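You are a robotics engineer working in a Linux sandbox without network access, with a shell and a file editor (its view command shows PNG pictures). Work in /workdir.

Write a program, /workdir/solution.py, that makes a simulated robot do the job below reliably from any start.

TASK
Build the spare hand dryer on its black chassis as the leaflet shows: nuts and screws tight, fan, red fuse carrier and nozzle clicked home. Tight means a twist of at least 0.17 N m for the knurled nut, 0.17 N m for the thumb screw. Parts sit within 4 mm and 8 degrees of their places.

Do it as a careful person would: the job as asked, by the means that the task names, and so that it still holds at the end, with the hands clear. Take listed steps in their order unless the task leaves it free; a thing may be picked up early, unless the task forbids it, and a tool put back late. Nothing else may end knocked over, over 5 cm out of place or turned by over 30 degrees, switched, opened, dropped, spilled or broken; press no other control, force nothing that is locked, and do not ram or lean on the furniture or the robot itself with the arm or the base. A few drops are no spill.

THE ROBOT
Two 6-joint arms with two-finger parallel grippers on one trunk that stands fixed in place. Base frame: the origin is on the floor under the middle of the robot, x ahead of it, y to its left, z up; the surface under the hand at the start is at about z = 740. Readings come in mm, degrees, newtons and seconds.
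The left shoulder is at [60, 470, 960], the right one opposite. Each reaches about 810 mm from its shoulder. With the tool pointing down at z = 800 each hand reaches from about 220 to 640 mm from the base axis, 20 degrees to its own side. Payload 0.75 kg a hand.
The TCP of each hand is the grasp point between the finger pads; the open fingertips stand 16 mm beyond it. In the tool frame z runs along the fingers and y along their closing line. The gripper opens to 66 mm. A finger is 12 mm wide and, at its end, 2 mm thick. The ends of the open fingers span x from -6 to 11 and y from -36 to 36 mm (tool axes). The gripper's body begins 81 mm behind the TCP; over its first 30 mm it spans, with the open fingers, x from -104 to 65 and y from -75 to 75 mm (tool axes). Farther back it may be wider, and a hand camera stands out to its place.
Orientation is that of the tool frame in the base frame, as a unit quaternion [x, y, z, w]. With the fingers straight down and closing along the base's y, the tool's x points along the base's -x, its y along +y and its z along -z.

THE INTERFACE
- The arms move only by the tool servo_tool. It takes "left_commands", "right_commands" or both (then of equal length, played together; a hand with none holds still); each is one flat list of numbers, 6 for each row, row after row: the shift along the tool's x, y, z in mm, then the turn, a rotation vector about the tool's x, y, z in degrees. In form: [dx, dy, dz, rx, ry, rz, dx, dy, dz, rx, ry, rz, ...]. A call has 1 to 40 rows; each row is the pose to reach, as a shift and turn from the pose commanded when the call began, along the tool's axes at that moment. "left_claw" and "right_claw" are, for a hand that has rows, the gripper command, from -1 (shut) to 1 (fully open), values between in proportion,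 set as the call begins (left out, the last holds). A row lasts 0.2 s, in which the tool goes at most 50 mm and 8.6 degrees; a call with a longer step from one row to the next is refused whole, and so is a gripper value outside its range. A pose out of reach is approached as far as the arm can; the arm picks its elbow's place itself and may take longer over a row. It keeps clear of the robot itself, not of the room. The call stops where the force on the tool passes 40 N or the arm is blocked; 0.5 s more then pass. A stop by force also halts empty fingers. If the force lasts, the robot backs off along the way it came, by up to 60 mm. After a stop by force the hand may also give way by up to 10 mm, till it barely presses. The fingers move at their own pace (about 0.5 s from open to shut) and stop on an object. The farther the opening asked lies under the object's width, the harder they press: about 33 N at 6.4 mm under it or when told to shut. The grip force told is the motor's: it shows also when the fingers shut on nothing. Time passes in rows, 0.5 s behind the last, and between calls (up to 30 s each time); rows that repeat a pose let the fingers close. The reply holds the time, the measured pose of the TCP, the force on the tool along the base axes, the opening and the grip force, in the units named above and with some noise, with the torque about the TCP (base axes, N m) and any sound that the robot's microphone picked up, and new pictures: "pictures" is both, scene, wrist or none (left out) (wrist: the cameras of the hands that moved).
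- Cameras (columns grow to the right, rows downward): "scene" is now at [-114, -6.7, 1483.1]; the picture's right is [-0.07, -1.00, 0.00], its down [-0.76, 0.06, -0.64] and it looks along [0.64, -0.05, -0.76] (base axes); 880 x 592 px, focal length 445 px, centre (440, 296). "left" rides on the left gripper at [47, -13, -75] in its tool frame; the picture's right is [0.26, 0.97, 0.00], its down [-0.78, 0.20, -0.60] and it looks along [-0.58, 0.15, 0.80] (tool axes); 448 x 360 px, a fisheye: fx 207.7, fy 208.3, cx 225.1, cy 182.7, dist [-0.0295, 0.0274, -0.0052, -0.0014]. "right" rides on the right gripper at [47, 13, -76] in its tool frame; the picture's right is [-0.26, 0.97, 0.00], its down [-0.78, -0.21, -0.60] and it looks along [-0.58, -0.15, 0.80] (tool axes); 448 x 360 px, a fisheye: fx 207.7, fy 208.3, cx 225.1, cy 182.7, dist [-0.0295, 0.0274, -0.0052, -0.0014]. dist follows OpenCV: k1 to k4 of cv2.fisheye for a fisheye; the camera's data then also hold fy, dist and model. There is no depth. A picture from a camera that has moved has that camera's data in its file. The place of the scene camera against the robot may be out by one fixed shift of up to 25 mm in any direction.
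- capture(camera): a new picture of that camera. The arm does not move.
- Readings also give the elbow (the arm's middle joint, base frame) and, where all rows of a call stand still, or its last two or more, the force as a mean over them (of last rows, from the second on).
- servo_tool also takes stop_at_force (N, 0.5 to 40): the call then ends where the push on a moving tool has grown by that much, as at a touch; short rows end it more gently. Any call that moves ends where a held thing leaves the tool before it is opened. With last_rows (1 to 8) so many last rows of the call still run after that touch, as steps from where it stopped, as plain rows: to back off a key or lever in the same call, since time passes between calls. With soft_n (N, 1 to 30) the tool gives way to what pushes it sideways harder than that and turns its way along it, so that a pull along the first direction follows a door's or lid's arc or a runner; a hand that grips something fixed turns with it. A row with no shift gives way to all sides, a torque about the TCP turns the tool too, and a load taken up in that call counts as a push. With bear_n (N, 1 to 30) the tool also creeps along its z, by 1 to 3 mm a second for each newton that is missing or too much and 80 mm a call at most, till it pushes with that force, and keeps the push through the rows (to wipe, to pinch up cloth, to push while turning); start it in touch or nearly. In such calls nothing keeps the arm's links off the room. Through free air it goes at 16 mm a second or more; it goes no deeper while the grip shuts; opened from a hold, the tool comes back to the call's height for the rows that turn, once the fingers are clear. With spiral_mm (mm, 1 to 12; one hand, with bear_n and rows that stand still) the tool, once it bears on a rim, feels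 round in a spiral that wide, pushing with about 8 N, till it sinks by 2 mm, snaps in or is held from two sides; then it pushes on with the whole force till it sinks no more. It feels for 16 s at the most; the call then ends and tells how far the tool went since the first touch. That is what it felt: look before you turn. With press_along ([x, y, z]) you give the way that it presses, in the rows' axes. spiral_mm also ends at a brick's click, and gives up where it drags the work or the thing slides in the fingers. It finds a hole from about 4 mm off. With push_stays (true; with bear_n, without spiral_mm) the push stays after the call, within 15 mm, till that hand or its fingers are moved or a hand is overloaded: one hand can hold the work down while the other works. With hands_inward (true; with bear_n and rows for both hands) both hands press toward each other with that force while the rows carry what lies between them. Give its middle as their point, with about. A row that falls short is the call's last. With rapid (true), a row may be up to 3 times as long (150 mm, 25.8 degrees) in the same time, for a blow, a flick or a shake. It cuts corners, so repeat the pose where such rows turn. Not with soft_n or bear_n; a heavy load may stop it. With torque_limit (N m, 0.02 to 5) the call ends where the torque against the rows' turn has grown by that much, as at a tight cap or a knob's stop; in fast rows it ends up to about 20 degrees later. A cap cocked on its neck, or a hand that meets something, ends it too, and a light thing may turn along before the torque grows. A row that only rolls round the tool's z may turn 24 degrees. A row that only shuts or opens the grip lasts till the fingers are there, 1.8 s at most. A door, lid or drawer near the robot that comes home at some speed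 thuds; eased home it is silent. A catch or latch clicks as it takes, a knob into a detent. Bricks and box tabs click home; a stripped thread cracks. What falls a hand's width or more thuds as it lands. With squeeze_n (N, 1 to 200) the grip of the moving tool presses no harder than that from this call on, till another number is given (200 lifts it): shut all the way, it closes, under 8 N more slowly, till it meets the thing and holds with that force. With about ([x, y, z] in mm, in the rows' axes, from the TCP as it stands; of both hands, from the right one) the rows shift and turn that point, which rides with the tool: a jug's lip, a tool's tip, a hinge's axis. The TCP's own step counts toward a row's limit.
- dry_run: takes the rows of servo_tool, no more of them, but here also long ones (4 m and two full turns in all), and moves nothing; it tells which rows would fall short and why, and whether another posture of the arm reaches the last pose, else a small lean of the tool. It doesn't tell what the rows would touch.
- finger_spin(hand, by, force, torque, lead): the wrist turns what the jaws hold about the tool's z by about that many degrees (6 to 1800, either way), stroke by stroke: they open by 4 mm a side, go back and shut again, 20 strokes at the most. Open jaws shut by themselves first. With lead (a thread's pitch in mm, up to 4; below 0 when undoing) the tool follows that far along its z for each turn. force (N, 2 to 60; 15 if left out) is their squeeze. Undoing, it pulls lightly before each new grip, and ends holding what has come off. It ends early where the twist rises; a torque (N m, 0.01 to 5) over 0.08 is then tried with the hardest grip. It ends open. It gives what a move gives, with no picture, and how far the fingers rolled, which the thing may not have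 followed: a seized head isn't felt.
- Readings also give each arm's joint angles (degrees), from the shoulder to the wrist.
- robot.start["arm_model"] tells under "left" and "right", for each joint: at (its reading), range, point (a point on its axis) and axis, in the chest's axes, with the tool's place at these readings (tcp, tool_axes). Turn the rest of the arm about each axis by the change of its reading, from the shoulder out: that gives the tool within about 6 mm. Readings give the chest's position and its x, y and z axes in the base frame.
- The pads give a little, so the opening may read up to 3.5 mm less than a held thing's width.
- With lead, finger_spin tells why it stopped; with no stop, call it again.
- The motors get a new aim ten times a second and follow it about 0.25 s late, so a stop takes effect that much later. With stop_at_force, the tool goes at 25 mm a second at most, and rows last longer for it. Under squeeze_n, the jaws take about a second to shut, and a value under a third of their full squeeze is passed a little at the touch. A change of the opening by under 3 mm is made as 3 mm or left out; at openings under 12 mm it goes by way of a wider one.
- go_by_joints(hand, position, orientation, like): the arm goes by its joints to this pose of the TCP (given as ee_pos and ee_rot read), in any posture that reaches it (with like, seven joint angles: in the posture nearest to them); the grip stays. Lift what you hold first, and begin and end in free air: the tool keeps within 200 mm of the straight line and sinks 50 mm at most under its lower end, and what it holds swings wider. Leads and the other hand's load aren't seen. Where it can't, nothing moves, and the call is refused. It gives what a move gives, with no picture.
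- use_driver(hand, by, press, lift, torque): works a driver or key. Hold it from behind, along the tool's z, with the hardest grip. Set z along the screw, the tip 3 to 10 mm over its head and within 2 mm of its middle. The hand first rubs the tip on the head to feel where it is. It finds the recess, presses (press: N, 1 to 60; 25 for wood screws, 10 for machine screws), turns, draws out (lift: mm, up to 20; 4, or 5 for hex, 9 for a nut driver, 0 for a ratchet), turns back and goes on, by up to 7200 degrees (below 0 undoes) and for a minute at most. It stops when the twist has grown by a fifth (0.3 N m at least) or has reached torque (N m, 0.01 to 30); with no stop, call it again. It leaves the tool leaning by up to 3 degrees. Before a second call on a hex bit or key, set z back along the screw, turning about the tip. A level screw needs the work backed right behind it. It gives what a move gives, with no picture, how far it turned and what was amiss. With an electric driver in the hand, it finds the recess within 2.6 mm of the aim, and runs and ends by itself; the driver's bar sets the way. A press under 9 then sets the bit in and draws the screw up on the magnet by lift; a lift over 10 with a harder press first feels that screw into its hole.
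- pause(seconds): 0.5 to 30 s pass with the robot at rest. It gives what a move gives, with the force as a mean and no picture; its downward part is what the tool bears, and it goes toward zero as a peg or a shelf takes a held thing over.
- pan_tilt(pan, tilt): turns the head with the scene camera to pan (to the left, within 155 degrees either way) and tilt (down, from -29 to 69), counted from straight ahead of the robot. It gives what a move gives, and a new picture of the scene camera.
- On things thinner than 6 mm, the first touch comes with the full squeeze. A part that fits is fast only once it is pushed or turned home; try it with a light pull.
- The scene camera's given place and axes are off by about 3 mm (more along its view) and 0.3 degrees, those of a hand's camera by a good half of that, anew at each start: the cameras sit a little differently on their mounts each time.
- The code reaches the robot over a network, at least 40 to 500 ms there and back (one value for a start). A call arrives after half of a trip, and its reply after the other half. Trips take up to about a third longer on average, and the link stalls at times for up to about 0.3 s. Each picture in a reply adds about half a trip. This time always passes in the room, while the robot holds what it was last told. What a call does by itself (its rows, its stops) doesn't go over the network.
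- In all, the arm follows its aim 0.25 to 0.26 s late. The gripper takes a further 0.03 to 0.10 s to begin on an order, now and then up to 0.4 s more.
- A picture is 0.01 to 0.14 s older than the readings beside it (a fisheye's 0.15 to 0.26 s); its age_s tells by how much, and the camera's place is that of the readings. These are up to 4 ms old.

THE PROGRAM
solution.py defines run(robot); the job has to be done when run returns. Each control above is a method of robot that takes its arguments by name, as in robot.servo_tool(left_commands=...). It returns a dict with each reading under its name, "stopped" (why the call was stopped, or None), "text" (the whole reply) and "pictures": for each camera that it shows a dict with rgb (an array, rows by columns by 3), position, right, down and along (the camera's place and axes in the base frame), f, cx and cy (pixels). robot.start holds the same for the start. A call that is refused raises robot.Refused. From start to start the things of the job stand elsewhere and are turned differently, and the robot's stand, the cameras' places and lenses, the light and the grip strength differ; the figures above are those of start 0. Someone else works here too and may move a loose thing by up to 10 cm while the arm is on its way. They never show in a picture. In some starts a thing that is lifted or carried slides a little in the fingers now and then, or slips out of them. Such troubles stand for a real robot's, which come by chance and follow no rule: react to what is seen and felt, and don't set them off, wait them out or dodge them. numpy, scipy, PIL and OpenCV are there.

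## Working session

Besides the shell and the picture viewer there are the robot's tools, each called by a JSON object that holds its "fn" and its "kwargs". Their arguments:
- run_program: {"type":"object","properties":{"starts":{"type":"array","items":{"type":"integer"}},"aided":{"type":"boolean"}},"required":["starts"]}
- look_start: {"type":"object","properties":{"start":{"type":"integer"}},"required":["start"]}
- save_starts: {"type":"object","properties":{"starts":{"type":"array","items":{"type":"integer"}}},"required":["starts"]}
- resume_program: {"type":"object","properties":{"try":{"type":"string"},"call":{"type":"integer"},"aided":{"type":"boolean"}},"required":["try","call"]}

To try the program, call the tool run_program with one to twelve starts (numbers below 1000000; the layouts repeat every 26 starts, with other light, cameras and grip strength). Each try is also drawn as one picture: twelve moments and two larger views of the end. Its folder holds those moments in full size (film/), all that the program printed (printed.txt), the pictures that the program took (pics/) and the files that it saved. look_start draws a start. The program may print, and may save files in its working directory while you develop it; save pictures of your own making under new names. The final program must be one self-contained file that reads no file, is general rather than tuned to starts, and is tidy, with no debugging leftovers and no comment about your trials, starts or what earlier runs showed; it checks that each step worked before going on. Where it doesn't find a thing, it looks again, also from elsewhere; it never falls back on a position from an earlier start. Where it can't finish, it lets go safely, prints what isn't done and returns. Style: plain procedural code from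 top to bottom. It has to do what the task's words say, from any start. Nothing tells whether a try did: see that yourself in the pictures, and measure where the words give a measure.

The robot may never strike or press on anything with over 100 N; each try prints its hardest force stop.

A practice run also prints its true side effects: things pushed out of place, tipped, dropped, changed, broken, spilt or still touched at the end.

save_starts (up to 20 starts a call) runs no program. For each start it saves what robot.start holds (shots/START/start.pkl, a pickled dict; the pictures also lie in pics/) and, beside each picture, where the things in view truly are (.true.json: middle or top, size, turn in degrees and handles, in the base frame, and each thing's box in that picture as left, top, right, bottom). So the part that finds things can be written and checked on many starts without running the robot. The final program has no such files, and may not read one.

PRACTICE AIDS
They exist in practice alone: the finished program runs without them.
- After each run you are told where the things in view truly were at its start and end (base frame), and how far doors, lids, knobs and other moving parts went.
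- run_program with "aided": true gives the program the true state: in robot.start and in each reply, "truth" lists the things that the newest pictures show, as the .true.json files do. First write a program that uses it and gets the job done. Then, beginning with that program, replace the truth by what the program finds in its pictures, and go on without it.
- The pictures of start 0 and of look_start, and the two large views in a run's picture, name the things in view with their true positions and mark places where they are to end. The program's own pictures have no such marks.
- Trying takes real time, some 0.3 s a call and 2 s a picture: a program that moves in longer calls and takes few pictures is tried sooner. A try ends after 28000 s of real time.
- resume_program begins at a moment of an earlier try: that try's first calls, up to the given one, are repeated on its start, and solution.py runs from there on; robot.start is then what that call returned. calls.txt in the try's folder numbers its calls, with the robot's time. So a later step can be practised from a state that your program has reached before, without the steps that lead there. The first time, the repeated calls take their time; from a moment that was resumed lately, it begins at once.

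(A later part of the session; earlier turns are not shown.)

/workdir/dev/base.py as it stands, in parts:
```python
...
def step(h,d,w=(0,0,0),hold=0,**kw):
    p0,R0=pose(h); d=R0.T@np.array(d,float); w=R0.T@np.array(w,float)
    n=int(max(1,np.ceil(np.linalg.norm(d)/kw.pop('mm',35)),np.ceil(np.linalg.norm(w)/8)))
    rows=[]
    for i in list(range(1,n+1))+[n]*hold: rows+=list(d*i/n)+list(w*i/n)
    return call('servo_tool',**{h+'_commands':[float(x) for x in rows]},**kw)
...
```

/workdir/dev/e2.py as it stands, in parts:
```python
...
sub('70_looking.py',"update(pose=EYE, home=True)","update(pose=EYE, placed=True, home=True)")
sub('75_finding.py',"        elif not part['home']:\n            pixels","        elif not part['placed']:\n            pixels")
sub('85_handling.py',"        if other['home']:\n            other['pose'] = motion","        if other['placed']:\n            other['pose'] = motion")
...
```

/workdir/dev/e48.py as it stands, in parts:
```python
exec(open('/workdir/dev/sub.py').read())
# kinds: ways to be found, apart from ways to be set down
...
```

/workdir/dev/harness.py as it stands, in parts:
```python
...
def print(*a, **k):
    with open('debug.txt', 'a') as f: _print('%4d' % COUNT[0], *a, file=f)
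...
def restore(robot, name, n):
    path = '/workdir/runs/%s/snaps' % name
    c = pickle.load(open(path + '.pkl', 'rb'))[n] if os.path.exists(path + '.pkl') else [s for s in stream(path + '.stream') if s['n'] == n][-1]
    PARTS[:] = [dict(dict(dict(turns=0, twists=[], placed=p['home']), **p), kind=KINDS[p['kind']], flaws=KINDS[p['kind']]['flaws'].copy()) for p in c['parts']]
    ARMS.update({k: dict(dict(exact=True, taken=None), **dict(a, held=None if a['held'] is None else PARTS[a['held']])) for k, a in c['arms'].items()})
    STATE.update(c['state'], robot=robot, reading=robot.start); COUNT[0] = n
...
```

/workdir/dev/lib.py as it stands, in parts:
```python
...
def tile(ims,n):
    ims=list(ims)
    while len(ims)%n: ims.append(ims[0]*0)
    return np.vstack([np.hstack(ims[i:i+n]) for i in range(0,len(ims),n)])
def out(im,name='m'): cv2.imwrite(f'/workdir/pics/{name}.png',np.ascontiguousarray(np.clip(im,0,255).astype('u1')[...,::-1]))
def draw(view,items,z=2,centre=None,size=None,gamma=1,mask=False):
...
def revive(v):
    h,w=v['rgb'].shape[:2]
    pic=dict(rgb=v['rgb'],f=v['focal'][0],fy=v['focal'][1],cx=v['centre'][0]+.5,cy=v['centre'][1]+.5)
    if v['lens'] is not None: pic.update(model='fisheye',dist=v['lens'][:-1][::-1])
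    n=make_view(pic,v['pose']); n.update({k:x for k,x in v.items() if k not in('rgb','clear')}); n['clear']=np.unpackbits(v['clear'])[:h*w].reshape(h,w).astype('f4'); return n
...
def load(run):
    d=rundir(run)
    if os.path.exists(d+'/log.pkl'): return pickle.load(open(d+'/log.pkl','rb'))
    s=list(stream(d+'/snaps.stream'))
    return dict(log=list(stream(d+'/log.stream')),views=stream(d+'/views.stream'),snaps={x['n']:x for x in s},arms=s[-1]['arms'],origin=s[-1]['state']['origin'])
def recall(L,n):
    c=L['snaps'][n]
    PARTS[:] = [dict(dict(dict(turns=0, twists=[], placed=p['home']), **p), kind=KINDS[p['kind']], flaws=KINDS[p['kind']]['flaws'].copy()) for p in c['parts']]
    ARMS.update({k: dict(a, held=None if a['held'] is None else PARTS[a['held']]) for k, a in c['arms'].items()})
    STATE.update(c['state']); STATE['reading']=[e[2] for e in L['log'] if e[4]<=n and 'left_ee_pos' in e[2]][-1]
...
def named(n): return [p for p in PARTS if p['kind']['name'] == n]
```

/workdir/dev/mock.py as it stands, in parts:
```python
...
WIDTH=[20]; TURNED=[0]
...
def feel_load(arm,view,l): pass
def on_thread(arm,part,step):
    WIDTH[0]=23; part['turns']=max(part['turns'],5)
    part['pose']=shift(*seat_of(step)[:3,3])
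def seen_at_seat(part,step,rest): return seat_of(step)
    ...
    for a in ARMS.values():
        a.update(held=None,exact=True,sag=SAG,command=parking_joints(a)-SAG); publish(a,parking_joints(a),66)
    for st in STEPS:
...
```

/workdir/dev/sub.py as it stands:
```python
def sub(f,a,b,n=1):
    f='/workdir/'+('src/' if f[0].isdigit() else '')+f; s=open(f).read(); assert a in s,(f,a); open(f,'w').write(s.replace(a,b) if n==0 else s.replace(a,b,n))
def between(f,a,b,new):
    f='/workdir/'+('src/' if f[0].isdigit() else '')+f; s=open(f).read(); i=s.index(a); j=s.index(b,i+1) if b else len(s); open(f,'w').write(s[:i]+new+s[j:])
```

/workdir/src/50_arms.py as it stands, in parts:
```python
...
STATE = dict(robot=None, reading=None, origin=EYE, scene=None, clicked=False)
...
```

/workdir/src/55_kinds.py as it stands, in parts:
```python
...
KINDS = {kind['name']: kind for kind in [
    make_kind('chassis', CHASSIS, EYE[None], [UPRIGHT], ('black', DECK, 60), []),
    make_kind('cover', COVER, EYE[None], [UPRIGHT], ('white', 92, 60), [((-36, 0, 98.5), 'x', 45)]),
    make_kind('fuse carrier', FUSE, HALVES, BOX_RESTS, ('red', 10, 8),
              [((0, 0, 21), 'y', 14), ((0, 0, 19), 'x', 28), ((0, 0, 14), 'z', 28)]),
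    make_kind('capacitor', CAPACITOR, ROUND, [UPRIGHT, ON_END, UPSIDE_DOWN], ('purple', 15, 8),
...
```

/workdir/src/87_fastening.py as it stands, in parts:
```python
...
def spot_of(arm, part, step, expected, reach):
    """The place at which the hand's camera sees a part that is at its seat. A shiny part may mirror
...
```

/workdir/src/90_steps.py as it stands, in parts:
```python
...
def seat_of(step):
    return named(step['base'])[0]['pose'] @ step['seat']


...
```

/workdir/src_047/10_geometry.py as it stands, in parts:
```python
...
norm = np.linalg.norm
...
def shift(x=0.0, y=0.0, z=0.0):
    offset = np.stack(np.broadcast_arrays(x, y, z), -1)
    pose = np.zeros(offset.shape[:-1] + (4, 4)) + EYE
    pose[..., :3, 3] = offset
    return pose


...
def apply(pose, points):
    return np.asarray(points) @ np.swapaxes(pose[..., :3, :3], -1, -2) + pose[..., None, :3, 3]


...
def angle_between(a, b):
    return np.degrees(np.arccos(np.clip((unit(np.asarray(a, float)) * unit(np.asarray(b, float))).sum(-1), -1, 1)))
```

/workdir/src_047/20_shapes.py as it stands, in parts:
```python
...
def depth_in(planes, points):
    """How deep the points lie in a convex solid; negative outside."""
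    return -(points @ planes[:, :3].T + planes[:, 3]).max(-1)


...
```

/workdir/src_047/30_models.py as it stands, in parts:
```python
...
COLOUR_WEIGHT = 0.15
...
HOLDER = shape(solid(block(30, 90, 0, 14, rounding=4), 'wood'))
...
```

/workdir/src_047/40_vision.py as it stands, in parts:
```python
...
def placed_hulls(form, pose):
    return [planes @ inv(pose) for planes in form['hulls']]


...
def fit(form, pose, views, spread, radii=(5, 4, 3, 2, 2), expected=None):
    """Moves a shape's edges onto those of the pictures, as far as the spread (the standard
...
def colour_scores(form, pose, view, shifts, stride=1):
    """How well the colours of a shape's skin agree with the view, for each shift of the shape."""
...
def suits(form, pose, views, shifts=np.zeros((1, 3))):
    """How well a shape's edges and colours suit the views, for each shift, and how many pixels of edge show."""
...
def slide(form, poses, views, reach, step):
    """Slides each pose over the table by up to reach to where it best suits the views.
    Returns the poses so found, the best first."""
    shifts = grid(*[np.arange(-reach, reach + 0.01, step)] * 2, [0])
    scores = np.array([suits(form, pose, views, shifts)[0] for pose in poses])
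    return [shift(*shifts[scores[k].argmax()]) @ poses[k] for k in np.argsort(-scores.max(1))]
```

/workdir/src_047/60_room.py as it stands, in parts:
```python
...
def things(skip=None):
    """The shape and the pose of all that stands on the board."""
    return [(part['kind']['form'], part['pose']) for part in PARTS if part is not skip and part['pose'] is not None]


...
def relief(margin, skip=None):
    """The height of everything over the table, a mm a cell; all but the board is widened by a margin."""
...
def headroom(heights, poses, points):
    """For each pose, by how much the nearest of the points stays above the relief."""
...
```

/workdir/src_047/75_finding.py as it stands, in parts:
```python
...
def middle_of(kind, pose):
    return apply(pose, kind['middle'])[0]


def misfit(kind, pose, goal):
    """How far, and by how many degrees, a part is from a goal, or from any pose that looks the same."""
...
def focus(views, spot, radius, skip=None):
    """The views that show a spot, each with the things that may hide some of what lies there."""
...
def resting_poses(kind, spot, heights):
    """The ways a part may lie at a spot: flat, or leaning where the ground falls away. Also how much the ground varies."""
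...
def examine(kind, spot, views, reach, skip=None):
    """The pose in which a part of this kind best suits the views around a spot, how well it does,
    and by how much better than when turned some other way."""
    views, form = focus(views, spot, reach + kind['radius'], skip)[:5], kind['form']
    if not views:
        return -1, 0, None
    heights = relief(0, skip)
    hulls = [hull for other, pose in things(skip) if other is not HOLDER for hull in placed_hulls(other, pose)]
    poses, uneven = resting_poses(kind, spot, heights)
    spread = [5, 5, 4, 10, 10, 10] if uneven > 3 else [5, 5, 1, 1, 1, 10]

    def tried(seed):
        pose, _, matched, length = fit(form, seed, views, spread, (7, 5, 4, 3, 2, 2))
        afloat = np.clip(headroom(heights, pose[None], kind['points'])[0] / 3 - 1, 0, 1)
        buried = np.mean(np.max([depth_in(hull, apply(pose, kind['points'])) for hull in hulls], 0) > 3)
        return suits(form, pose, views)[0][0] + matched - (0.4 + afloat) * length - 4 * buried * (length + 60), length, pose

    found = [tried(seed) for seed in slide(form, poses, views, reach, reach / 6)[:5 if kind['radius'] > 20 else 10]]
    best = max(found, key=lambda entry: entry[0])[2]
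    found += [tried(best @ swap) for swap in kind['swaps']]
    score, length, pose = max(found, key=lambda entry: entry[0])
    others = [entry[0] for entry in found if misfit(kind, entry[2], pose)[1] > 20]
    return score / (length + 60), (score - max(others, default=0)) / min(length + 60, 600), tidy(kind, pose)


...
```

```bash
cd /workdir; cat src/40_vision.py; cat src/30_models.py
```

```text
# ---------------------------------------------------------------- fitting shapes to pictures

def project(view, points):
    local = (points - view['pose'][:3, 3]) @ view['pose'][:3, :3]
    if view['lens'] is None:
        scale = 1 / np.maximum(local[..., 2], 1)
    else:
        side = np.hypot(local[..., 0], local[..., 1]) + 1e-9
        angle = np.minimum(np.arctan2(side, local[..., 2]), 1.6)
        scale = angle * np.polyval(view['lens'], angle * angle) / side
    return local[..., :2] * scale[..., None] * view['focal'] + view['centre']


def project_with_slopes(view, points):
    """The pixels of points, and how far they move for a mm along x, y and z."""
    pixels = project(view, points + np.r_[np.zeros((1, 3)), 0.1 * np.eye(3)][:, None])
    return pixels[0], np.moveaxis(pixels[1:] - pixels[0], 0, -1) * 10


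def sample(image, pixels):
    """The image's values at an array of pixels; zero outside of it."""
    pixels = np.asarray(pixels, np.float32)
    if pixels.size == 0:
        return np.zeros(pixels.shape[:-1] + image.shape[2:], np.float32)
    values = cv2.remap(image, pixels.reshape(len(pixels), -1, 2), None, cv2.INTER_LINEAR)
    return values.reshape(pixels.shape[:-1] + image.shape[2:])


def camera_pose(picture):
    pose = shift(*picture['position'])
    pose[:3, :3] = Rotation.from_matrix(np.c_[picture['right'], picture['down'], picture['along']]).as_matrix()
    return pose


def make_view(picture, pose):
    """A picture with its camera's pose, its clear part and the directions of its edges."""
    rgb = np.asarray(picture['rgb'], np.float32)
    fisheye = picture.get('model') == 'fisheye'
    view = dict(rgb=rgb, pose=pose, lens=np.r_[picture['dist'][::-1], 1] if fisheye else None,
                focal=np.array([picture['f'], picture.get('fy', picture['f'])]),
                centre=np.array([picture['cx'], picture['cy']]) - 0.5,
                clear=np.zeros(rgb.shape[:2], np.float32), tone=rgb @ TONE, white=np.full(3, 150.0), hues={},
                blockers=[])
    view['clear'][3:-3, 3:-3] = 1
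    if fisheye:
        rows, columns = np.indices(rgb.shape[:2])
        view['clear'] *= np.hypot(columns - view['centre'][0], rows - view['centre'][1]) < 1.04 * picture['f']
    smooth = cv2.GaussianBlur(view['tone'], (0, 0), 0.9)
    dx, dy = cv2.Sobel(smooth, -1, 1, 0) / 8, cv2.Sobel(smooth, -1, 0, 1) / 8
    tensor = np.dstack([(dx * dx - dy * dy).sum(2), (2 * dx * dy).sum(2), (dx * dx + dy * dy).sum(2)])
    tensor = cv2.GaussianBlur(tensor, (0, 0), 0.8)
    view['grain'] = tensor[..., :2] / (tensor[..., 2] + (1.5 + 0.02 * smooth[..., 0]) ** 2)[..., None]
    return view


def blank_out(view, form, pose, margin=3):
    """Takes the pixels that a shape covers out of the view's clear part."""
    for corners in form['solids']:
        lines = corners[:, None, None] + (corners - corners[:, None])[:, ::len(corners) // 12 + 1, None] * [[0], [0.2], [0.5]]
        outline = cv2.convexHull(np.clip(project(view, apply(pose, lines.reshape(-1, 3))), -999, 1999).round().astype(np.int32))
        cv2.fillConvexPoly(view['clear'], outline, 0)
        cv2.polylines(view['clear'], [outline], True, 0, 2 * margin)


def placed_hulls(form, pose):
    return [planes @ inv(pose) for planes in form['hulls']]


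def seen_edges(form, pose, view, stride=1):
    """The shape's edge points that the camera can see. For each: its place, pixel, slopes, the
    direction across the edge, its length in pixels and which side must be lighter (0: either)."""
    eye = apply(inv(pose), view['pose'][:3, 3])[0]
    edges, printed, dark = form['edges'][::stride], form['printed'][::stride], form['dark'][::stride]
    facing = (edges[:, 2:] * unit(eye - edges[:, :1])).sum(-1).T
    front1, front2 = facing > 0
    sharp = (edges[:, 2] * edges[:, 3]).sum(1) < 0.85
    chosen = np.nonzero(np.where(printed, facing[0] > 0.25, np.where(sharp, front1 | front2, front1 != front2)))[0]
    if len(form['hulls']) > 1:
        chosen = chosen[~hidden(edges[chosen, 0], eye, form['hulls'])]
    chosen = chosen[~hidden(apply(pose, edges[chosen, 0]), view['pose'][:3, 3], view['blockers'])]
    points, along, face1, face2 = np.moveaxis(edges[chosen] @ pose[:3, :3].T, 1, 0)
    points = points + pose[:3, 3]
    pixels, slopes = project_with_slopes(view, points)
    along = np.einsum('nij,nj->ni', slopes, along)
    across = unit(along[:, ::-1] * (1, -1))
    lighter = np.where((front1 & front2)[chosen, None], (face1 - face2) * np.sign(face1 - face2)[:, 2:], face1 + face2)
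    lighter = np.where(printed[chosen, None], face2, lighter)
    sign = np.sign(np.einsum('ni,nij,nj->n', across, slopes, lighter)) * dark[chosen]
    return points, pixels, slopes, across, norm(along, axis=1) * stride, sign


def edge_offsets(view, pixels, across, sign, radius):
    """How far across from each pixel the picture has an edge, and how sure that is."""
    steps = np.arange(-radius - 1, radius + 1.1, 0.5)
    line = pixels[:, None] + across[:, None] * steps[:, None]
    along = across[:, None, ::-1] * (1, -1)
    profile = sum(sample(view['tone'], line + along * side) for side in (-1.3, 0, 1.3)) / 3
    change = profile[:, 2:] - profile[:, :-2]
    strength = norm(change, axis=2) * (change[..., 0] * sign[:, None] >= 0)
    before, here, after = strength[:, :-2], strength[:, 1:-1], strength[:, 2:]
    contrast = here / (profile[:, 2:-2, 0] + 30) * ((here >= before) & (here > after))
    best = np.arange(len(pixels)), (np.minimum(contrast, 0.16) * np.exp(-(steps[2:-2] / radius) ** 2)).argmax(1)
    bend = np.minimum(before[best] - 2 * here[best] + after[best], -1e-6)
    offsets = steps[2:-2][best[1]] + np.clip(0.25 * (before[best] - after[best]) / bend, -0.3, 0.3)
    found = pixels + across * offsets[:, None]
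    aligned = (sample(view['grain'], found) * doubled(across)).sum(1)
    return offsets, np.clip(contrast[best] / 0.03 - 0.6, 0, 1) * np.clip(aligned * 4, 0, 1)


def doubled(directions):
    return np.c_[directions[:, 0] ** 2 - directions[:, 1] ** 2, 2 * directions[:, 0] * directions[:, 1]]


def fit(form, pose, views, spread, radii=(5, 4, 3, 2, 2), expected=None):
    """Moves a shape's edges onto those of the pictures, as far as the spread (the standard
    deviations or the covariance of a nudge) around the expected pose allows. Returns the pose,
    the information that the pictures gave, and the matched and the visible edge length in pixels."""
    expected = pose if expected is None else expected
    prior = inv(np.diag(np.square(spread)) if np.ndim(spread) == 1 else spread)
    for radius in radii:
        rows = []
        for view in views:
            points, pixels, slopes, across, length, sign = seen_edges(form, pose, view)
            offsets, sure = edge_offsets(view, pixels, across, sign, radius)
            pull = np.einsum('ni,nij->nj', across, slopes)
            spin = np.radians(np.cross(points - pose[:3, 3], pull))
            rows.append(np.c_[pull, spin, offsets, sure, length * (sample(view['clear'], pixels) > 0.99)])
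        rows = np.vstack(rows)
        jacobian, (offsets, sure, length) = rows[:, :6], rows[:, 6:].T
        step = np.zeros(6)
        for scale in np.maximum(np.array([1, 0.5, 0.25, 0.2]) * radius, 0.5):
            weight = sure * np.minimum(length, 6) / 3 / (1 + ((offsets - jacobian @ step) / scale) ** 2) ** 2
            weight /= 1 + weight.sum() / (60 * len(views))
            information = jacobian.T @ (jacobian * weight[:, None])
            step = np.linalg.solve(information + prior, jacobian.T @ (weight * offsets) + prior @ gap(pose, expected))
        pose = nudge(pose, step)
    matched = (length * sure * np.exp(-((offsets - jacobian @ step) / 1.1) ** 2)).sum()
    return pose, information, matched, length.sum()


def balance(view, blockers):
    """Takes the colour of the lit grey board as the view's white."""
    points = grid(np.arange(-200, 131, 10), np.arange(-385, 386, 10), [0])
    pixels = project(view, points[~hidden(points, view['pose'][:3, 3], blockers)])
    colours = sample(view['rgb'], pixels[sample(view['clear'], pixels) > 0.99])
    if len(colours) > 20:
        level = np.percentile(colours.sum(1), [45, 85])
        view['white'] = np.median(colours[(colours.sum(1) >= level[0]) & (colours.sum(1) <= level[1])], 0)
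    view['hues'] = {}


def colour_features(view):
    """Per pixel: lightness against the board, hue and saturation."""
    red, green, blue = np.moveaxis(cv2.GaussianBlur(view['rgb'], (0, 0), 0.7) / view['white'].astype(np.float32), 2, 0)
    light = (red + green + blue) / 3 + 0.05
    redness, yellowness = (red - green) / light, ((red + green) / 2 - blue) / light
    hue = (np.degrees(np.arctan2(yellowness, redness)) + 160) % 360 - 160
    return np.dstack([np.log(light), hue, np.hypot(redness, yellowness)])


def likeness(view, colour):
    """Per pixel: how much it speaks for (above zero) or against a colour, or for a busy pattern.
    Glare speaks against none."""
    if colour not in view['hues']:
        if 'features' not in view['hues']:
            view['hues']['features'] = colour_features(view)
        if colour == 'busy':
            likely = 2 * norm(view['grain'], axis=2) - 1
        else:
            worth, middle, reach = COLOURS[colour]
            distance = np.square(np.square((view['hues']['features'] - np.float32(middle)) / np.float32(reach)))
            likely = worth * (2 / (1 + distance @ np.ones(3, np.float32)) - 1)
            if colour != 'white':
                likely = np.maximum(likely, worth * np.clip(view['hues']['features'][..., 0] * 8 - 1.8, -1, 0))
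        view['hues'][colour] = (likely * view['clear']).astype(np.float32)
    return view['hues'][colour]


def colour_scores(form, pose, view, shifts, stride=1):
    """How well the colours of a shape's skin agree with the view, for each shift of the shape."""
    eye = apply(inv(pose), view['pose'][:3, 3])[0]
    skin = form['skin'][::stride]
    rays = eye - skin[:, 0]
    area = form['area'][::stride] * stride * (rays * skin[:, 1]).sum(1) / norm(rays, axis=1) ** 3 * view['focal'][0] ** 2
    chosen = np.nonzero(area > 0)[0]
    if len(form['hulls']) > 1:
        chosen = chosen[~hidden(skin[chosen, 0], eye, form['hulls'])]
    chosen = chosen[~hidden(apply(pose, skin[chosen, 0]), view['pose'][:3, 3], view['blockers'])]
    pixels, slopes = project_with_slopes(view, apply(pose, skin[chosen, 0]))
    pixels = pixels[:, None] + shifts @ np.swapaxes(slopes, 1, 2)
    colours, area = form['colour'][::stride][chosen], area[chosen]
    scores = np.zeros(len(shifts))
    for colour in set(colours) & set(COLOURS):
        scores += area[colours == colour] @ sample(likeness(view, colour), pixels[colours == colour])
    return scores


def suits(form, pose, views, shifts=np.zeros((1, 3))):
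    """How well a shape's edges and colours suit the views, for each shift, and how many pixels of edge show."""
    scores, shown = np.zeros(len(shifts)), 0.0
    edge_stride, skin_stride = len(form['edges']) // 500 * 2 + 1, len(form['skin']) // 250 + 1
    for view in views:
        _, pixels, slopes, across, length, _ = seen_edges(form, pose, view, edge_stride)
        shown += length @ sample(view['clear'], pixels)
        pixels = pixels[:, None] + shifts @ np.swapaxes(slopes, 1, 2)
        aligned = np.einsum('nkc,nc->nk', sample(view['grain'], pixels), doubled(across))
        scores += length @ ((aligned - 0.3) * sample(view['clear'], pixels))
        scores += COLOUR_WEIGHT * colour_scores(form, pose, view, shifts, skin_stride if len(shifts) > 1 else 1)
    return scores, shown


def slide(form, poses, views, reach, step):
    """Slides each pose over the table by up to reach to where it best suits the views.
    Returns the poses so found, the best first."""
    shifts = grid(*[np.arange(-reach, reach + 0.01, step)] * 2, [0])
    scores = np.array([suits(form, pose, views, shifts)[0] for pose in poses])
    return [shift(*shifts[scores[k].argmax()]) @ poses[k] for k in np.argsort(-scores.max(1))]

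# ---------------------------------------------------------------- what the things look like

TONE = np.array([[1 / 3, 1 / 3, 1 / 3], [0.7, -0.7, 0], [0.35, 0.35, -0.7]], np.float32).T
COLOUR_WEIGHT = 0.15
# For each colour: its worth, and the middle and the reach of its lightness, hue and saturation.
ANY = 1e3
COLOURS = {
    'black': (1.0, (-1.8, 0, 0), (1.25, ANY, 0.4)), 'dark': (1.0, (-1.8, 0, 0), (1.3, ANY, 0.4)),
    'brass': (1.0, (0, 72, 0.95), (ANY, 12, 0.6)), 'orange': (1.0, (0, 52, 1.05), (ANY, 14, 0.7)),
    'red': (1.0, (0, 30, 1.1), (ANY, 12, 0.87)), 'tan': (1.0, (-0.3, 67, 0.35), (0.9, 18, 0.18)),
    'purple': (1.0, (0, -52, 0.5), (ANY, 28, 0.36)), 'blue': (1.0, (0, -120, 0.6), (ANY, 24, 0.43)),
    'green': (1.0, (0, 158, 0.8), (ANY, 30, 0.65)), 'wood': (1.0, (-0.3, 60, 0.6), (0.9, 14, 0.33)),
    'label': (3.0, (0, 75, 0.9), (ANY, 14, 0.55)), 'contact': (3.0, (0, 68, 0.7), (ANY, 20, 0.55)),
    'silver': (2.0, (0, 0, 0), (ANY, ANY, 0.22)), 'grille': (0.5, (-1.2, 0, 0.15), (0.65, ANY, 0.25)),
    'pleats': (0.5, (-0.3, 0, 0), (0.6, ANY, 0.2)), 'white': (0.1, (0.4, 0, 0), (0.28, ANY, 0.2))}

DECK = 15.3
STUDS = [(46.0, 58.0), (46.0, -58.0)]
POSTS = [(86.0, 69.0), (-86.0, -69.0)]
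CHASSIS = shape(
    solid(block(200.3, 170.4, 1.1, DECK, rounding=10), 'black', 5),
    *[solid(cylinder(4.6, DECK, 43, *stud), 'steel', 4) for stud in STUDS],
    *[solid(cylinder(12, DECK, 92, *post), 'steel', 4) for post in POSTS],
    mark(block(23.7, 73.7, DECK - 0.1, DECK, -32.2, 0), 'black'),
    mark(block(17.7, 63.7, DECK - 0.1, DECK, -76.2, 0), 'black'),
    mark(block(61.7, 19.7, DECK - 0.1, DECK, -28.2, -66), 'black'),
    mark(block(17.7, 31.7, DECK - 0.1, DECK, -68.2, 60), 'black'),
    mark(cylinder(27.7, DECK - 0.1, DECK, -14.2, 62), 'black'))
BOARD = shape(solid(block(340, 780, -9, 0, -35, 0, rounding=12), 'board', 10))
BACKDROP = shape(solid(block(150, 440, -9, 340, 275, 10), 'paper', 100), solid(block(200, 600, -9, 100, 250, -480), 'cloth', 100))
HOLDER = shape(solid(block(30, 90, 0, 14, rounding=4), 'wood'))

# Each part stands upright in its own frame, with the origin under its middle.
MOUNT = shape(solid(cylinder(19.6, 0, 12), 'black', 2), *end_marks(6.9, 12, 'black'))
MOTOR = shape(
    solid(block(139.5, 29.5, 0, 3.2, rounding=8), 'steel'),
    solid(np.vstack([cylinder(43.8, 3.2, 32.3), cylinder(40.8, 33, 33.8)[24:]]), 'steel'),
    solid(cylinder(11.5, 33.7, 35.1), 'brass', 2),
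    solid(cylinder(4.7, 35.1, 49.4), 'steel', 2),
    solid(cylinder(44.2, 12, 27)[[4, 5, 6, 7, 8, 28, 29, 30, 31, 32]], 'label'),
    *[mark(cylinder(6.7, 3.1, 3.2, x), 'hole', spacing=2) for x in (58, -58)])
NUT = shape(solid(cylinder(22.5, 0, 14), 'brass', 2), *end_marks(5.8, 14, 'black'))
FAN = shape(
    solid(cylinder(55.8, 0, 18.6), 'orange'),
    mark(cylinder(42.6, 18.5, 18.6), 'orange'),
    mark(cylinder(13.7, 15.6, 15.7), 'orange'),
    mark(cylinder(4.6, 15.6, 15.7), 'hole'))
FILTER = shape(solid(block(57.3, 15.7, 0, 55.8), 'blue'), *side_marks(49.2, 15.7, 10.8, 52, 'pleats'))
HEATER = shape(solid(block(69.4, 19.7, 0, 55.7), 'tan'), *side_marks(56.1, 19.7, 15.2, 50.4, 'grille'))
FUSE = shape(solid(block(27.7, 13.4, 0, 27.8), 'red', 2),
             *side_marks(6, 13.4, 1.9, 8.8, 'contact', 8), *side_marks(6, 13.4, 1.9, 8.8, 'contact', -8))
CAPACITOR = shape(solid(cylinder(23.6, 0, 50.5), 'purple'), mark(cylinder(19.6, 50.4, 51.6), 'silver'))
SENSOR = shape(solid(block(59.7, 13.9, 0, 12.4), 'white'), solid(block(55.5, 2.7, 12.4, 54.8), 'green'),
               solid(block(23.9, 8.9, 36, 49.2), 'dark'))
COVER = shape(
    solid(block(208, 177.8, 0, 88.6, rounding=12), 'white', 6),
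    solid(cylinder(44.8, 91.6, 107, -36), 'white'),
    mark(cylinder(37.3, 106.9, 107, -36), 'black'),
    mark(block(11.3, 28.8, 91.5, 91.6, -80.3, rounding=2), 'black'),
    *[mark(cylinder(7.4, 91.5, 91.6, *post), 'black', spacing=2) for post in POSTS])
SCREW = shape(solid(cylinder(24, 10.8, 22.2), 'dark', 2), solid(cylinder(5, 0, 10.8), 'steel', 2))
NOZZLE = shape(solid(cylinder(53.3, 0, 26), 'chrome'),
               *[mark(block(2 * np.sqrt(23.2 ** 2 - y ** 2), 3.7, 25.9, 26, 0, y), 'black') for y in np.arange(-3.5, 4) * 5.9])

# The gripper in its tool frame; a finger's y counts outward from its inner face.
FINGER_TIP = np.array([(x, y, 15.0) for x in (-1.0, 8.9) for y in (-0.1, 1.0)]
                      + [(x, y, -15.0) for x in (-14.6, 13.8) for y in (4.3, 17.8)])
FINGER_BLADE = np.array([(x, y, z) for xs, ys, z in [((-14.6, 13.8), (4.3, 17.8), -15.0), ((-28, 20), (8, 28), -50)]
                         for x in xs for y in ys])
FINGER_ROOT = np.array([(x, y, z) for y in (7.0, 30.0) for x, z in
                        [(18, -38), (26, -42), (29, -50), (27, -58), (20, -66), (20, -85), (-28, -85), (-28, -50)]])
HAND_BODY = [block(68, 158, -109, -77, -5), block(43, 74, -104, -58, 47), block(83, 58, -139, -88, -67),
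             cylinder(84, -235, -105)]


def fingers(opening, pieces=(FINGER_TIP, FINGER_BLADE, FINGER_ROOT)):
    return [(piece + (0, opening / 2, 0)) * (1, side, 1) for side in (1, -1) for piece in pieces]


FINGER_POINTS = np.vstack([surface_points(FINGER_TIP, 5), surface_points(FINGER_BLADE, 8),
                           surface_points(FINGER_ROOT, 14)])
BODY_POINTS = np.vstack([lattice(corners, 12) for corners in HAND_BODY[:3]] + [surface_points(HAND_BODY[3], 18)])


def hand_points(opening):
    return np.vstack(fingers(opening, [FINGER_POINTS]) + [BODY_POINTS])
```

```bash
cd /workdir; sed -i "s/ARMS.update({k: dict(dict(exact=True, taken=None)/ARMS.update({k: dict(dict(exact=True, taken=None, stops=0)/" dev/harness.py
python3 - <<'E'
s=open('/workdir/dev/mock.py').read()
s=s.replace("""def on_thread(arm,part,step):
    WIDTH[0]=23; part['turns']=max(part['turns'],5)
    part['pose']=shift(*seat_of(step)[:3,3])""","""def spot_of(arm,part,step,expected,reach):
    if step['fasten'] is tighten: WIDTH[0]=23; part['turns']=max(part['turns'],5)
    return expected[:3,3]""")
s=s.replace("exact=True,sag","exact=True,stops=0,sag")
open('/workdir/dev/mock.py','w').write(s)
E
(timeout 500 python3 dev/mock.py "[19,0]" > /tmp/mock.txt 2>&1 &) ; python3 dev/w2.py 047_start256 "[135,138]" "thumb screw" 4; cat dev/w2.py; grep -n "inspect thumb" runs/047_start256/debug.txt | head
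```

```text
exec(open('/workdir/dev/lib.py').read())
run=sys.argv[1]; calls=eval(sys.argv[2]); names=sys.argv[3].split(',') if len(sys.argv)>3 else []; z=float(sys.argv[4]) if len(sys.argv)>4 else 1.15
vs=[v for v in stream(rundir(run)+'/views.stream') if not calls or v['call'] in calls]; ims=[]
if not calls: print([(v['call'],v['tag']) for v in vs]); sys.exit()
for v in vs:
    v=raw(v); v['blockers']=[]; items=[(KINDS[n]['form'],p) for n,p in v['parts'] if p is not None and (n in names or 'all' in names)]
    if v['tag']=='scene': im=cv2.resize(draw(v,items,1.5,gamma=.8),(515,414),interpolation=cv2.INTER_AREA) if len(vs)>1 else draw(v,items,1.6,gamma=.8)
    else: im=draw(v,items,z,gamma=.8) if z<1.3 else draw(v,items,z,apply(v['tool'],PAD+(0,0,8))[0],(515,414),.8)
    cv2.putText(im,'%d %s'%(v['call'],v['tag']),(3,14),0,.5,(255,255,0)); ims.append(im)
out(tile([cv2.resize(i,ims[0].shape[1::-1]) for i in ims],min(3,len(ims))))
15: 135   inspect thumb screw [-176. -123.   12.] 2 1.03 0.08
16: 138   inspect thumb screw [-176. -123.   12.] 3 1.15 0.15
18: 147   inspect thumb screw [-159. -214.   16.] 2 0.84 0.25
```

```bash
cd /workdir; cat > dev/i2.py <<'E'
exec(open('/workdir/dev/lib.py').read())
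run,name,n,k=sys.argv[1],sys.argv[2],int(sys.argv[3]),int(sys.argv[4]); spot=np.array(eval(sys.argv[5]),float)
L=load(run); V=[v for v in L['views'] if v['tag']=='inspect']
recall(L,n-1); vs=[revive(v) for v in V if v['call']<=n][-k:]; kind=KINDS[name]
ps=[p for p in named(name) if not p['home']]
part=min(ps,key=lambda p: 30 if p['pose'] is None else norm(middle_of(kind,p['pose'])-spot))
q,m,pose=examine(kind,spot,vs,9+kind['radius']/6,part); print(q,m,angle_between(pose[:3,2],(0,0,1)),middle_of(kind,pose),pose[:3,2])
print([ (x['name'],x['centre']-STATE['origin'][:3,3],x['tilt']) for v in vs[:1] for x in v['truth'] or [] if x['name'].endswith(name) or 'holder' in x['name']])
ims=[]
for v in vs:
    v['blockers']=[]
    ims.append(draw(v,[],6,spot,(400,400),.7)); 
for v in vs: ims.append(draw(v,[(kind['form'],pose)],6,spot,(400,400),.7))
out(tile(ims,k))
E
python3 dev/i2.py 047_start256 "thumb screw" 138 3 "(-176,-123,12)"
```

```text
1.1250720545681254 0.06463699173047777 35.89659356457133 [-179.07 -118.91   10.46] [0.37 0.45 0.81]
[('thumb screw', array([-172.49, -123.71,   17.43]), 90), ('thumb screw', array([-155.49, -215.71,   20.43]), 0)]
```

View /workdir/pics/m.png

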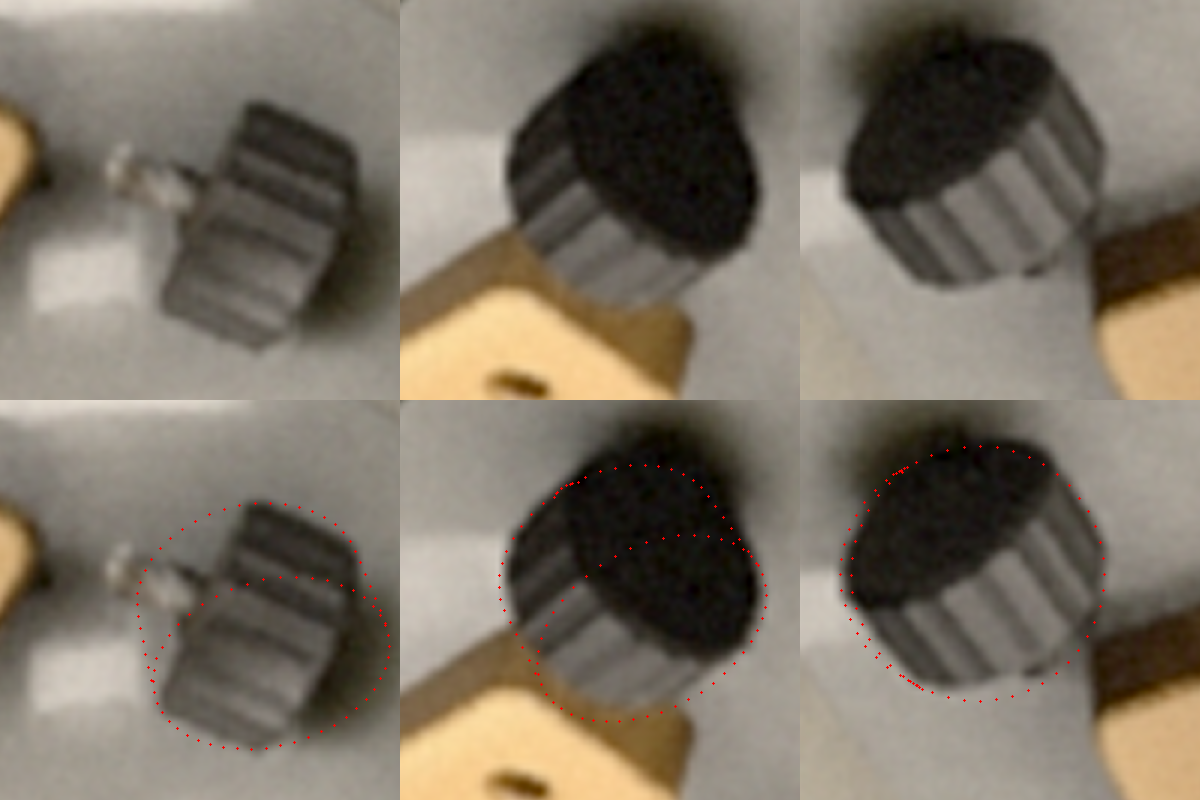

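```bash
cd /workdir; cat > dev/i3.py <<'E'
exec(open('/workdir/dev/lib.py').read())
run,name,n,k=sys.argv[1],sys.argv[2],int(sys.argv[3]),int(sys.argv[4]); spot=np.array(eval(sys.argv[5]),float)
L=load(run); V=[v for v in L['views'] if v['tag']=='inspect']
recall(L,n-1); vs=[revive(v) for v in V if v['call']<=n][-k:]; kind=KINDS[name]
ps=[p for p in named(name) if not p['home']]
skip=min(ps,key=lambda p: 30 if p['pose'] is None else norm(middle_of(kind,p['pose'])-spot))
reach=9+kind['radius']/6
views, form = focus(vs, spot, reach + kind['radius'], skip)[:5], kind['form']
heights = relief(0, skip)
hulls = [hull for other, pose in things(skip) if other is not HOLDER for hull in placed_hulls(other, pose)]
poses, uneven = resting_poses(kind, spot, heights); print(len(poses),uneven)
spread = [5, 5, 4, 10, 10, 10] if uneven > 3 else [5, 5, 1, 1, 1, 10]
R=[]
for i,seed in enumerate(slide(form, poses, views, reach, reach / 6)[:90]):
    pose, _, matched, length = fit(form, seed, views, spread, (7, 5, 4, 3, 2, 2))
    afloat = np.clip(headroom(heights, pose[None], kind['points'])[0] / 3 - 1, 0, 1)
    buried = np.mean(np.max([depth_in(hull, apply(pose, kind['points'])) for hull in hulls], 0) > 3)
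    s=suits(form, pose, views)[0][0]; col=sum(COLOUR_WEIGHT*colour_scores(form,pose,v,np.zeros((1,3)))[0] for v in views)
    R.append((s + matched - (0.4 + afloat) * length - 4 * buried * (length + 60),i,s-col,col,matched,length,angle_between(seed[:3,2],(0,0,1)),angle_between(pose[:3,2],(0,0,1)),*middle_of(kind,pose)))
print(np.array(sorted(R,reverse=True)[:25]).round())
E
python3 dev/i3.py 047_start256 "thumb screw" 138 3 "(-176,-123,12)"; cat /tmp/mock.txt
```

```text
150 14.105574
[[ 739.   39.  170.  412.  388.  575.   73.   90. -176. -123.   12.]
 [ 739.   16.  168.  408.  395.  580.   77.   90. -176. -123.   12.]
 [ 737.   38.  168.  408.  392.  579.   80.   90. -176. -123.   12.]
 [ 737.   59.  172.  406.  392.  582.  106.   91. -176. -123.   12.]
 [ 735.   77.  170.  406.  389.  577.   90.   90. -176. -123.   12.]
 [ 735.   25.  171.  406.  390.  580.   90.   90. -176. -123.   12.]
 [ 733.   69.  171.  408.  387.  580.  104.   91. -176. -123.   12.]
 [ 732.   34.  169.  406.  387.  577.   90.   90. -176. -123.   12.]
 [ 728.   79.  170.  406.  384.  579.   90.   90. -176. -123.   12.]
 [ 689.   64.  159.  408.  345.  557.   81.   90. -176. -122.   12.]
 [ 688.   29.  153.  465.  294.  561.   40.   35. -179. -119.    9.]
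 [ 686.    0.  162.  469.  275.  550.   39.   36. -179. -119.    9.]
 [ 685.   14.  163.  470.  274.  554.   44.   37. -179. -119.    9.]
 [ 684.   31.  158.  473.  276.  558.   47.   38. -179. -119.    9.]
 [ 682.    4.  166.  476.  268.  571.   30.   30. -179. -117.    8.]
 [ 681.    5.  156.  472.  271.  546.   47.   39. -179. -119.    9.]
 [ 681.    3.  159.  468.  275.  551.   47.   38. -179. -119.    9.]
 [ 681.   26.  162.  484.  264.  572.   15.   29. -179. -117.    8.]
 [ 679.   15.  158.  487.  262.  570.   22.   30. -179. -117.    8.]
 [ 672.    6.  150.  466.  276.  548.   49.   41. -179. -119.    9.]
 [ 670.    7.  154.  462.  272.  545.   47.   39. -179. -119.    9.]
 [ 666.   11.  148.  466.  273.  555.   55.   42. -179. -120.    9.]
 [ 660.    9.  145.  464.  273.  554.   53.   42. -179. -120.    9.]
 [ 653.   28.  130.  462.  282.  554.   47.   45. -174. -119.    9.]
 [ 647.    2.  128.  454.  282.  543.   47.   45. -174. -119.    9.]]
```

```bash
cd /workdir; python3 - <<'E'
exec(open('/workdir/dev/sub.py').read())
sub('75_finding.py',"""    found = [tried(seed) for seed in slide(form, poses, views, reach, reach / 6)[:5 if kind['radius'] > 20 else 10]]
""","""    seeds = []
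    for seed in slide(form, poses, views, reach, reach / 6):
        if len(seeds) < 5 or kind['radius'] < 20 and len(seeds) < 18 and all(misfit(kind, seed, other)[1] > 22 for other in seeds):
            seeds.append(seed)
    found = [tried(seed) for seed in seeds]
""")
E
timeout 550 python3 dev/i1.py 047 "thumb screw,motor mount,knurled nut" 8 2>&1 | cut -c1-150; cat /tmp/mock.txt
```

```text
237 72 knurled nut 2 was 0.85 0.51 now 0.85 0.51 tilt 2 true 0 [ 7. -5.  3.] 0s
237 94 knurled nut 2 was 1.04 0.55 now 1.04 0.55 tilt 88 true 90 [ 7. -4.  3.] 0s
237 108 motor mount 2 was 1.1 0.73 now 1.10 0.73 tilt 0 true 0 [ 7. -6.  4.] 0s
237 119 thumb screw 2 was 1.03 0.5 now 1.05 0.56 tilt 1 true 0 [ 7. -4.  3.] 1s
237 131 motor mount 2 was 1.12 0.34 now 1.12 0.33 tilt 90 true 90 [ 5. -4.  4.] 0s
237 145 thumb screw 2 was 1.17 0.61 now 1.17 0.48 tilt 0 true 0 [ 5. -5.  4.] 1s
240 93 knurled nut 2 was 1.35 0.91 now 1.35 0.91 tilt 0 true 0 [ 1. -4.  4.] 0s
240 104 knurled nut 2 was 1.12 0.86 now 1.12 0.86 tilt 0 true 0 [ 1. -5.  4.] 0s
240 118 motor mount 2 was 1.48 0.9 now 1.49 0.90 tilt 0 true 0 [ 1. -4.  3.] 0s
240 124 thumb screw 2 was 1.22 0.69 now 1.23 0.55 tilt 0 true 0 [ 1. -4.  4.] 1s
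240 131 motor mount 2 was 1.23 0.84 now 1.23 0.84 tilt 0 true 0 [ 1. -5.  4.] 0s
240 139 thumb screw 2 was 1.14 0.2 now 1.14 0.18 tilt 90 true 90 [ 1. -5.  4.] 1s
242 87 knurled nut 2 was 0.88 0.19 now 0.93 0.17 tilt 84 true 90 [14. -8.  4.] 0s
242 100 motor mount 2 was 1.0 0.31 now 1.00 0.31 tilt 32 true 35 [ 15. -10.   6.] 0s
242 110 knurled nut 2 was 0.84 0.62 now 0.84 0.62 tilt 0 true 0 [15. -8.  5.] 0s
242 143 motor mount 2 was 1.25 0.81 now 1.25 0.75 tilt 1 true 0 [15. -5.  6.] 0s
242 150 thumb screw 2 was 1.35 0.62 now 1.35 0.32 tilt 0 true 0 [14. -5.  6.] 1s
242 160 thumb screw 2 was 0.73 0.18 now 0.72 0.17 tilt 1 true 0 [15. -5.  5.] 1s
242 822 thumb screw 2 was 1.25 0.33 now 1.24 0.28 tilt 5 true 0 [14. -5.  6.] 1s
242 1023 thumb screw 2 was 0.55 0.09 now 0.55 0.01 tilt 2 true 46 [15. -8.  9.] 1s
247 77 knurled nut 2 was 0.92 0.58 now 0.91 0.61 tilt 0 true 0 [16.  4.  4.] 0s
247 87 knurled nut 2 was 0.76 0.57 now 0.76 0.57 tilt 0 true 0 [16.  4.  4.] 0s
247 101 motor mount 2 was 1.38 0.84 now 1.38 0.84 tilt 0 true 0 [16.  4.  6.] 0s
247 122 thumb screw 2 was 1.4 0.82 now 1.40 0.48 tilt 0 true 0 [17.  4.  6.] 0s
247 128 motor mount 2 was 1.25 0.74 now 1.25 0.74 tilt 0 true 0 [17.  4.  6.] 0s
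/workdir/src/75_finding.py:18: RuntimeWarning: invalid value encountered in arccos
  angle = np.arccos(min(between[:, 2, 2].max(), 1))
247 139 thumb screw 2 was 1.1 0.81 now 1.10 0.38 tilt 0 true 0 [17.  4.  5.] 0s
248 75 motor mount 2 was 1.18 0.52 now 1.18 0.53 tilt 3 true 0 [ 3. -4.  1.] 0s
248 81 motor mount 2 was 0.63 0.22 now 0.63 0.22 tilt 106 true 90 [ 2. -2.  1.] 0s
248 99 knurled nut 2 was 1.01 0.72 now 1.01 0.73 tilt 0 true 0 [ 3. -4.  2.] 0s
248 109 knurled nut 2 was 1.11 0.71 now 1.11 0.71 tilt 0 true 0 [ 3. -4.  3.] 0s
248 133 thumb screw 2 was 1.49 0.77 now 1.48 0.62 tilt 0 true 0 [ 3. -5.  4.] 1s
248 143 thumb screw 2 was 0.83 0.14 now 0.82 0.15 tilt 3 true 0 [ 4. -4.  5.] 1s
251 110 knurled nut 2 was 0.99 0.91 now 0.99 0.91 tilt 1 true 0 [10. -1.  6.] 0s
251 116 motor mount 2 was 1.45 0.91 now 1.46 0.92 tilt 0 true 0 [10. -1.  7.] 0s
251 122 knurled nut 2 was 1.31 0.78 now 1.30 0.74 tilt 0 true 0 [10. -1.  7.] 0s
251 132 motor mount 2 was 1.17 0.53 now 1.17 0.53 tilt 90 true 90 [11. -1.  5.] 0s
251 139 thumb screw 2 was 1.16 0.52 now 1.16 0.30 tilt 3 true 0 [12. -2.  5.] 1s
251 149 thumb screw 2 was 1.02 0.48 now 1.03 0.33 tilt 2 true 0 [11. -2.  6.] 1s
253 79 knurled nut 2 was 0.91 0.71 now 0.92 0.72 tilt 0 true 0 [16. -5.  4.] 0s
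253 93 motor mount 2 was 1.07 0.52 now 1.07 0.52 tilt 0 true 0 [14. -7.  4.] 0s
253 99 knurled nut 2 was 0.69 0.69 now 0.69 0.69 tilt 0 true 0 [14. -5.  4.] 0s
253 113 thumb screw 2 was 1.2 0.32 now 1.19 0.31 tilt 6 true 0 [13. -5.  4.] 1s
253 124 motor mount 2 was 1.03 0.82 now 1.03 0.82 tilt 0 true 0 [12. -5.  4.] 0s
253 141 thumb screw 2 was 1.45 0.28 now 1.45 0.29 tilt 6 true 0 [11. -6.  5.] 1s
254 79 knurled nut 2 was 0.96 0.66 now 0.96 0.66 tilt 0 true 0 [18. -3.  5.] 0s
254 99 motor mount 2 was 1.42 0.84 now 1.42 0.84 tilt 0 true 0 [17. -3.  5.] 0s
254 105 knurled nut 2 was 1.19 0.65 now 1.19 0.65 tilt 0 true 0 [17. -3.  5.] 0s
254 121 thumb screw 2 was 1.12 0.52 now 1.12 0.34 tilt 0 true 0 [18. -3.  5.] 1s
254 130 motor mount 2 was 1.02 0.52 now 1.02 0.57 tilt 1 true 0 [17. -2.  6.] 0s
254 142 thumb screw 2 was 0.94 0.22 now 0.94 0.22 tilt 3 true 0 [18. -3.  5.] 1s
254 232 motor mount 2 was 1.04 0.53 now 1.04 0.53 tilt 1 true 0 [18. -2.  6.] 0s
254 245 motor mount 2 was 1.02 0.54 now 1.03 0.50 tilt 1 true 0 [17. -2.  6.] 0s
255 74 knurled nut 2 was 1.12 0.57 now 1.12 0.56 tilt 90 true 90 [17.  3.  4.] 0s
255 80 motor mount 2 was 1.07 0.47 now 1.07 0.48 tilt 29 true 31 [17.  2.  3.] 0s
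255 103 motor mount 2 was 1.35 0.75 now 1.35 0.75 tilt 0 true 0 [17.  2.  5.] 0s
255 122 knurled nut 2 was 1.2 0.72 now 1.19 0.72 tilt 2 true 0 [18.  2.  5.] 0s
255 134 thumb screw 2 was 1.31 0.5 now 1.31 0.30 tilt 0 true 0 [17.  3.  6.] 0s
255 144 thumb screw 2 was 0.92 0.58 now 0.92 0.24 tilt 0 true 0 [17.  4.  6.] 0s
255 989 thumb screw 2 was 1.0 0.62 now 1.00 0.43 tilt 0 true 0 [18.  3.  6.] 0s
256 91 knurled nut 2 was 1.04 0.71 now 1.04 0.71 tilt 0 true 0 [ 4. -2.  5.] 0s
256 101 motor mount 2 was 1.12 0.53 now 1.12 0.53 tilt 1 true 0 [ 4. -2.  5.] 0s
256 113 knurled nut 2 was 1.33 0.61 now 1.33 0.66 tilt 3 true 0 [ 4. -3.  4.] 0s
256 119 motor mount 2 was 1.26 0.71 now 1.26 0.71 tilt 0 true 0 [ 5. -2.  5.] 0s
256 135 thumb screw 2 was 1.03 0.08 now 1.03 0.04 tilt 91 true 90 [ 4. -1.  5.] 1s
256 138 thumb screw 3 was 1.15 0.15 now 1.16 0.09 tilt 90 true 90 [ 4. -1.  5.] 1s
256 147 thumb screw 2 was 0.84 0.25 now 0.81 0.28 tilt 3 true 0 [ 3. -2.  5.] 1s
258 85 knurled nut 2 was 0.64 0.72 now 0.65 0.73 tilt 0 true 0 [17. -7.  3.] 0s
258 100 motor mount 2 was 1.26 0.68 now 1.26 0.69 tilt 0 true 0 [18. -7.  4.] 0s
258 117 knurled nut 2 was 1.02 0.72 now 1.02 0.71 tilt 0 true 0 [19. -7.  4.] 0s
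258 123 thumb screw 2 was 1.15 0.39 now 1.19 0.25 tilt 1 true 0 [20. -8.  4.] 1s
258 128 motor mount 2 was 1.11 0.75 now 1.11 0.75 tilt 0 true 0 [19. -7.  4.] 0s
258 138 thumb screw 2 was 1.03 0.49 now 1.04 0.34 tilt 2 true 0 [19. -7.  4.] 1s
258 1081 thumb screw 2 was 1.39 0.91 now 1.39 0.55 tilt 0 true 0 [19. -7.  4.] 0s
259 100 knurled nut 2 was 1.12 0.78 now 1.13 0.78 tilt 0 true 0 [5. 1. 3.] 0s
259 106 knurled nut 2 was 1.01 0.66 now 1.01 0.66 tilt 0 true 0 [4. 1. 3.] 0s
259 112 motor mount 2 was 1.5 0.81 now 1.49 0.81 tilt 0 true 0 [5. 1. 3.] 0s
259 118 motor mount 2 was 1.41 0.64 now 1.41 0.67 tilt 91 true 90 [4. 2. 3.] 0s
259 139 thumb screw 2 was 1.54 0.35 now 1.66 0.34 tilt 6 true 0 [4. 2. 3.] 1s
259 153 thumb screw 2 was 1.68 1.02 now 1.69 0.44 tilt 0 true 0 [3. 1. 3.] 1s
  room None ['cover']
  aside cover 82
  room ((-86.0, -69.0, 83), array([-19.05,  11.  ,   0.  ])) []
  room ((86.0, 69.0, 83), array([22.,  0.,  0.])) []
19 calls, rows [1107, 6886] 245s
```

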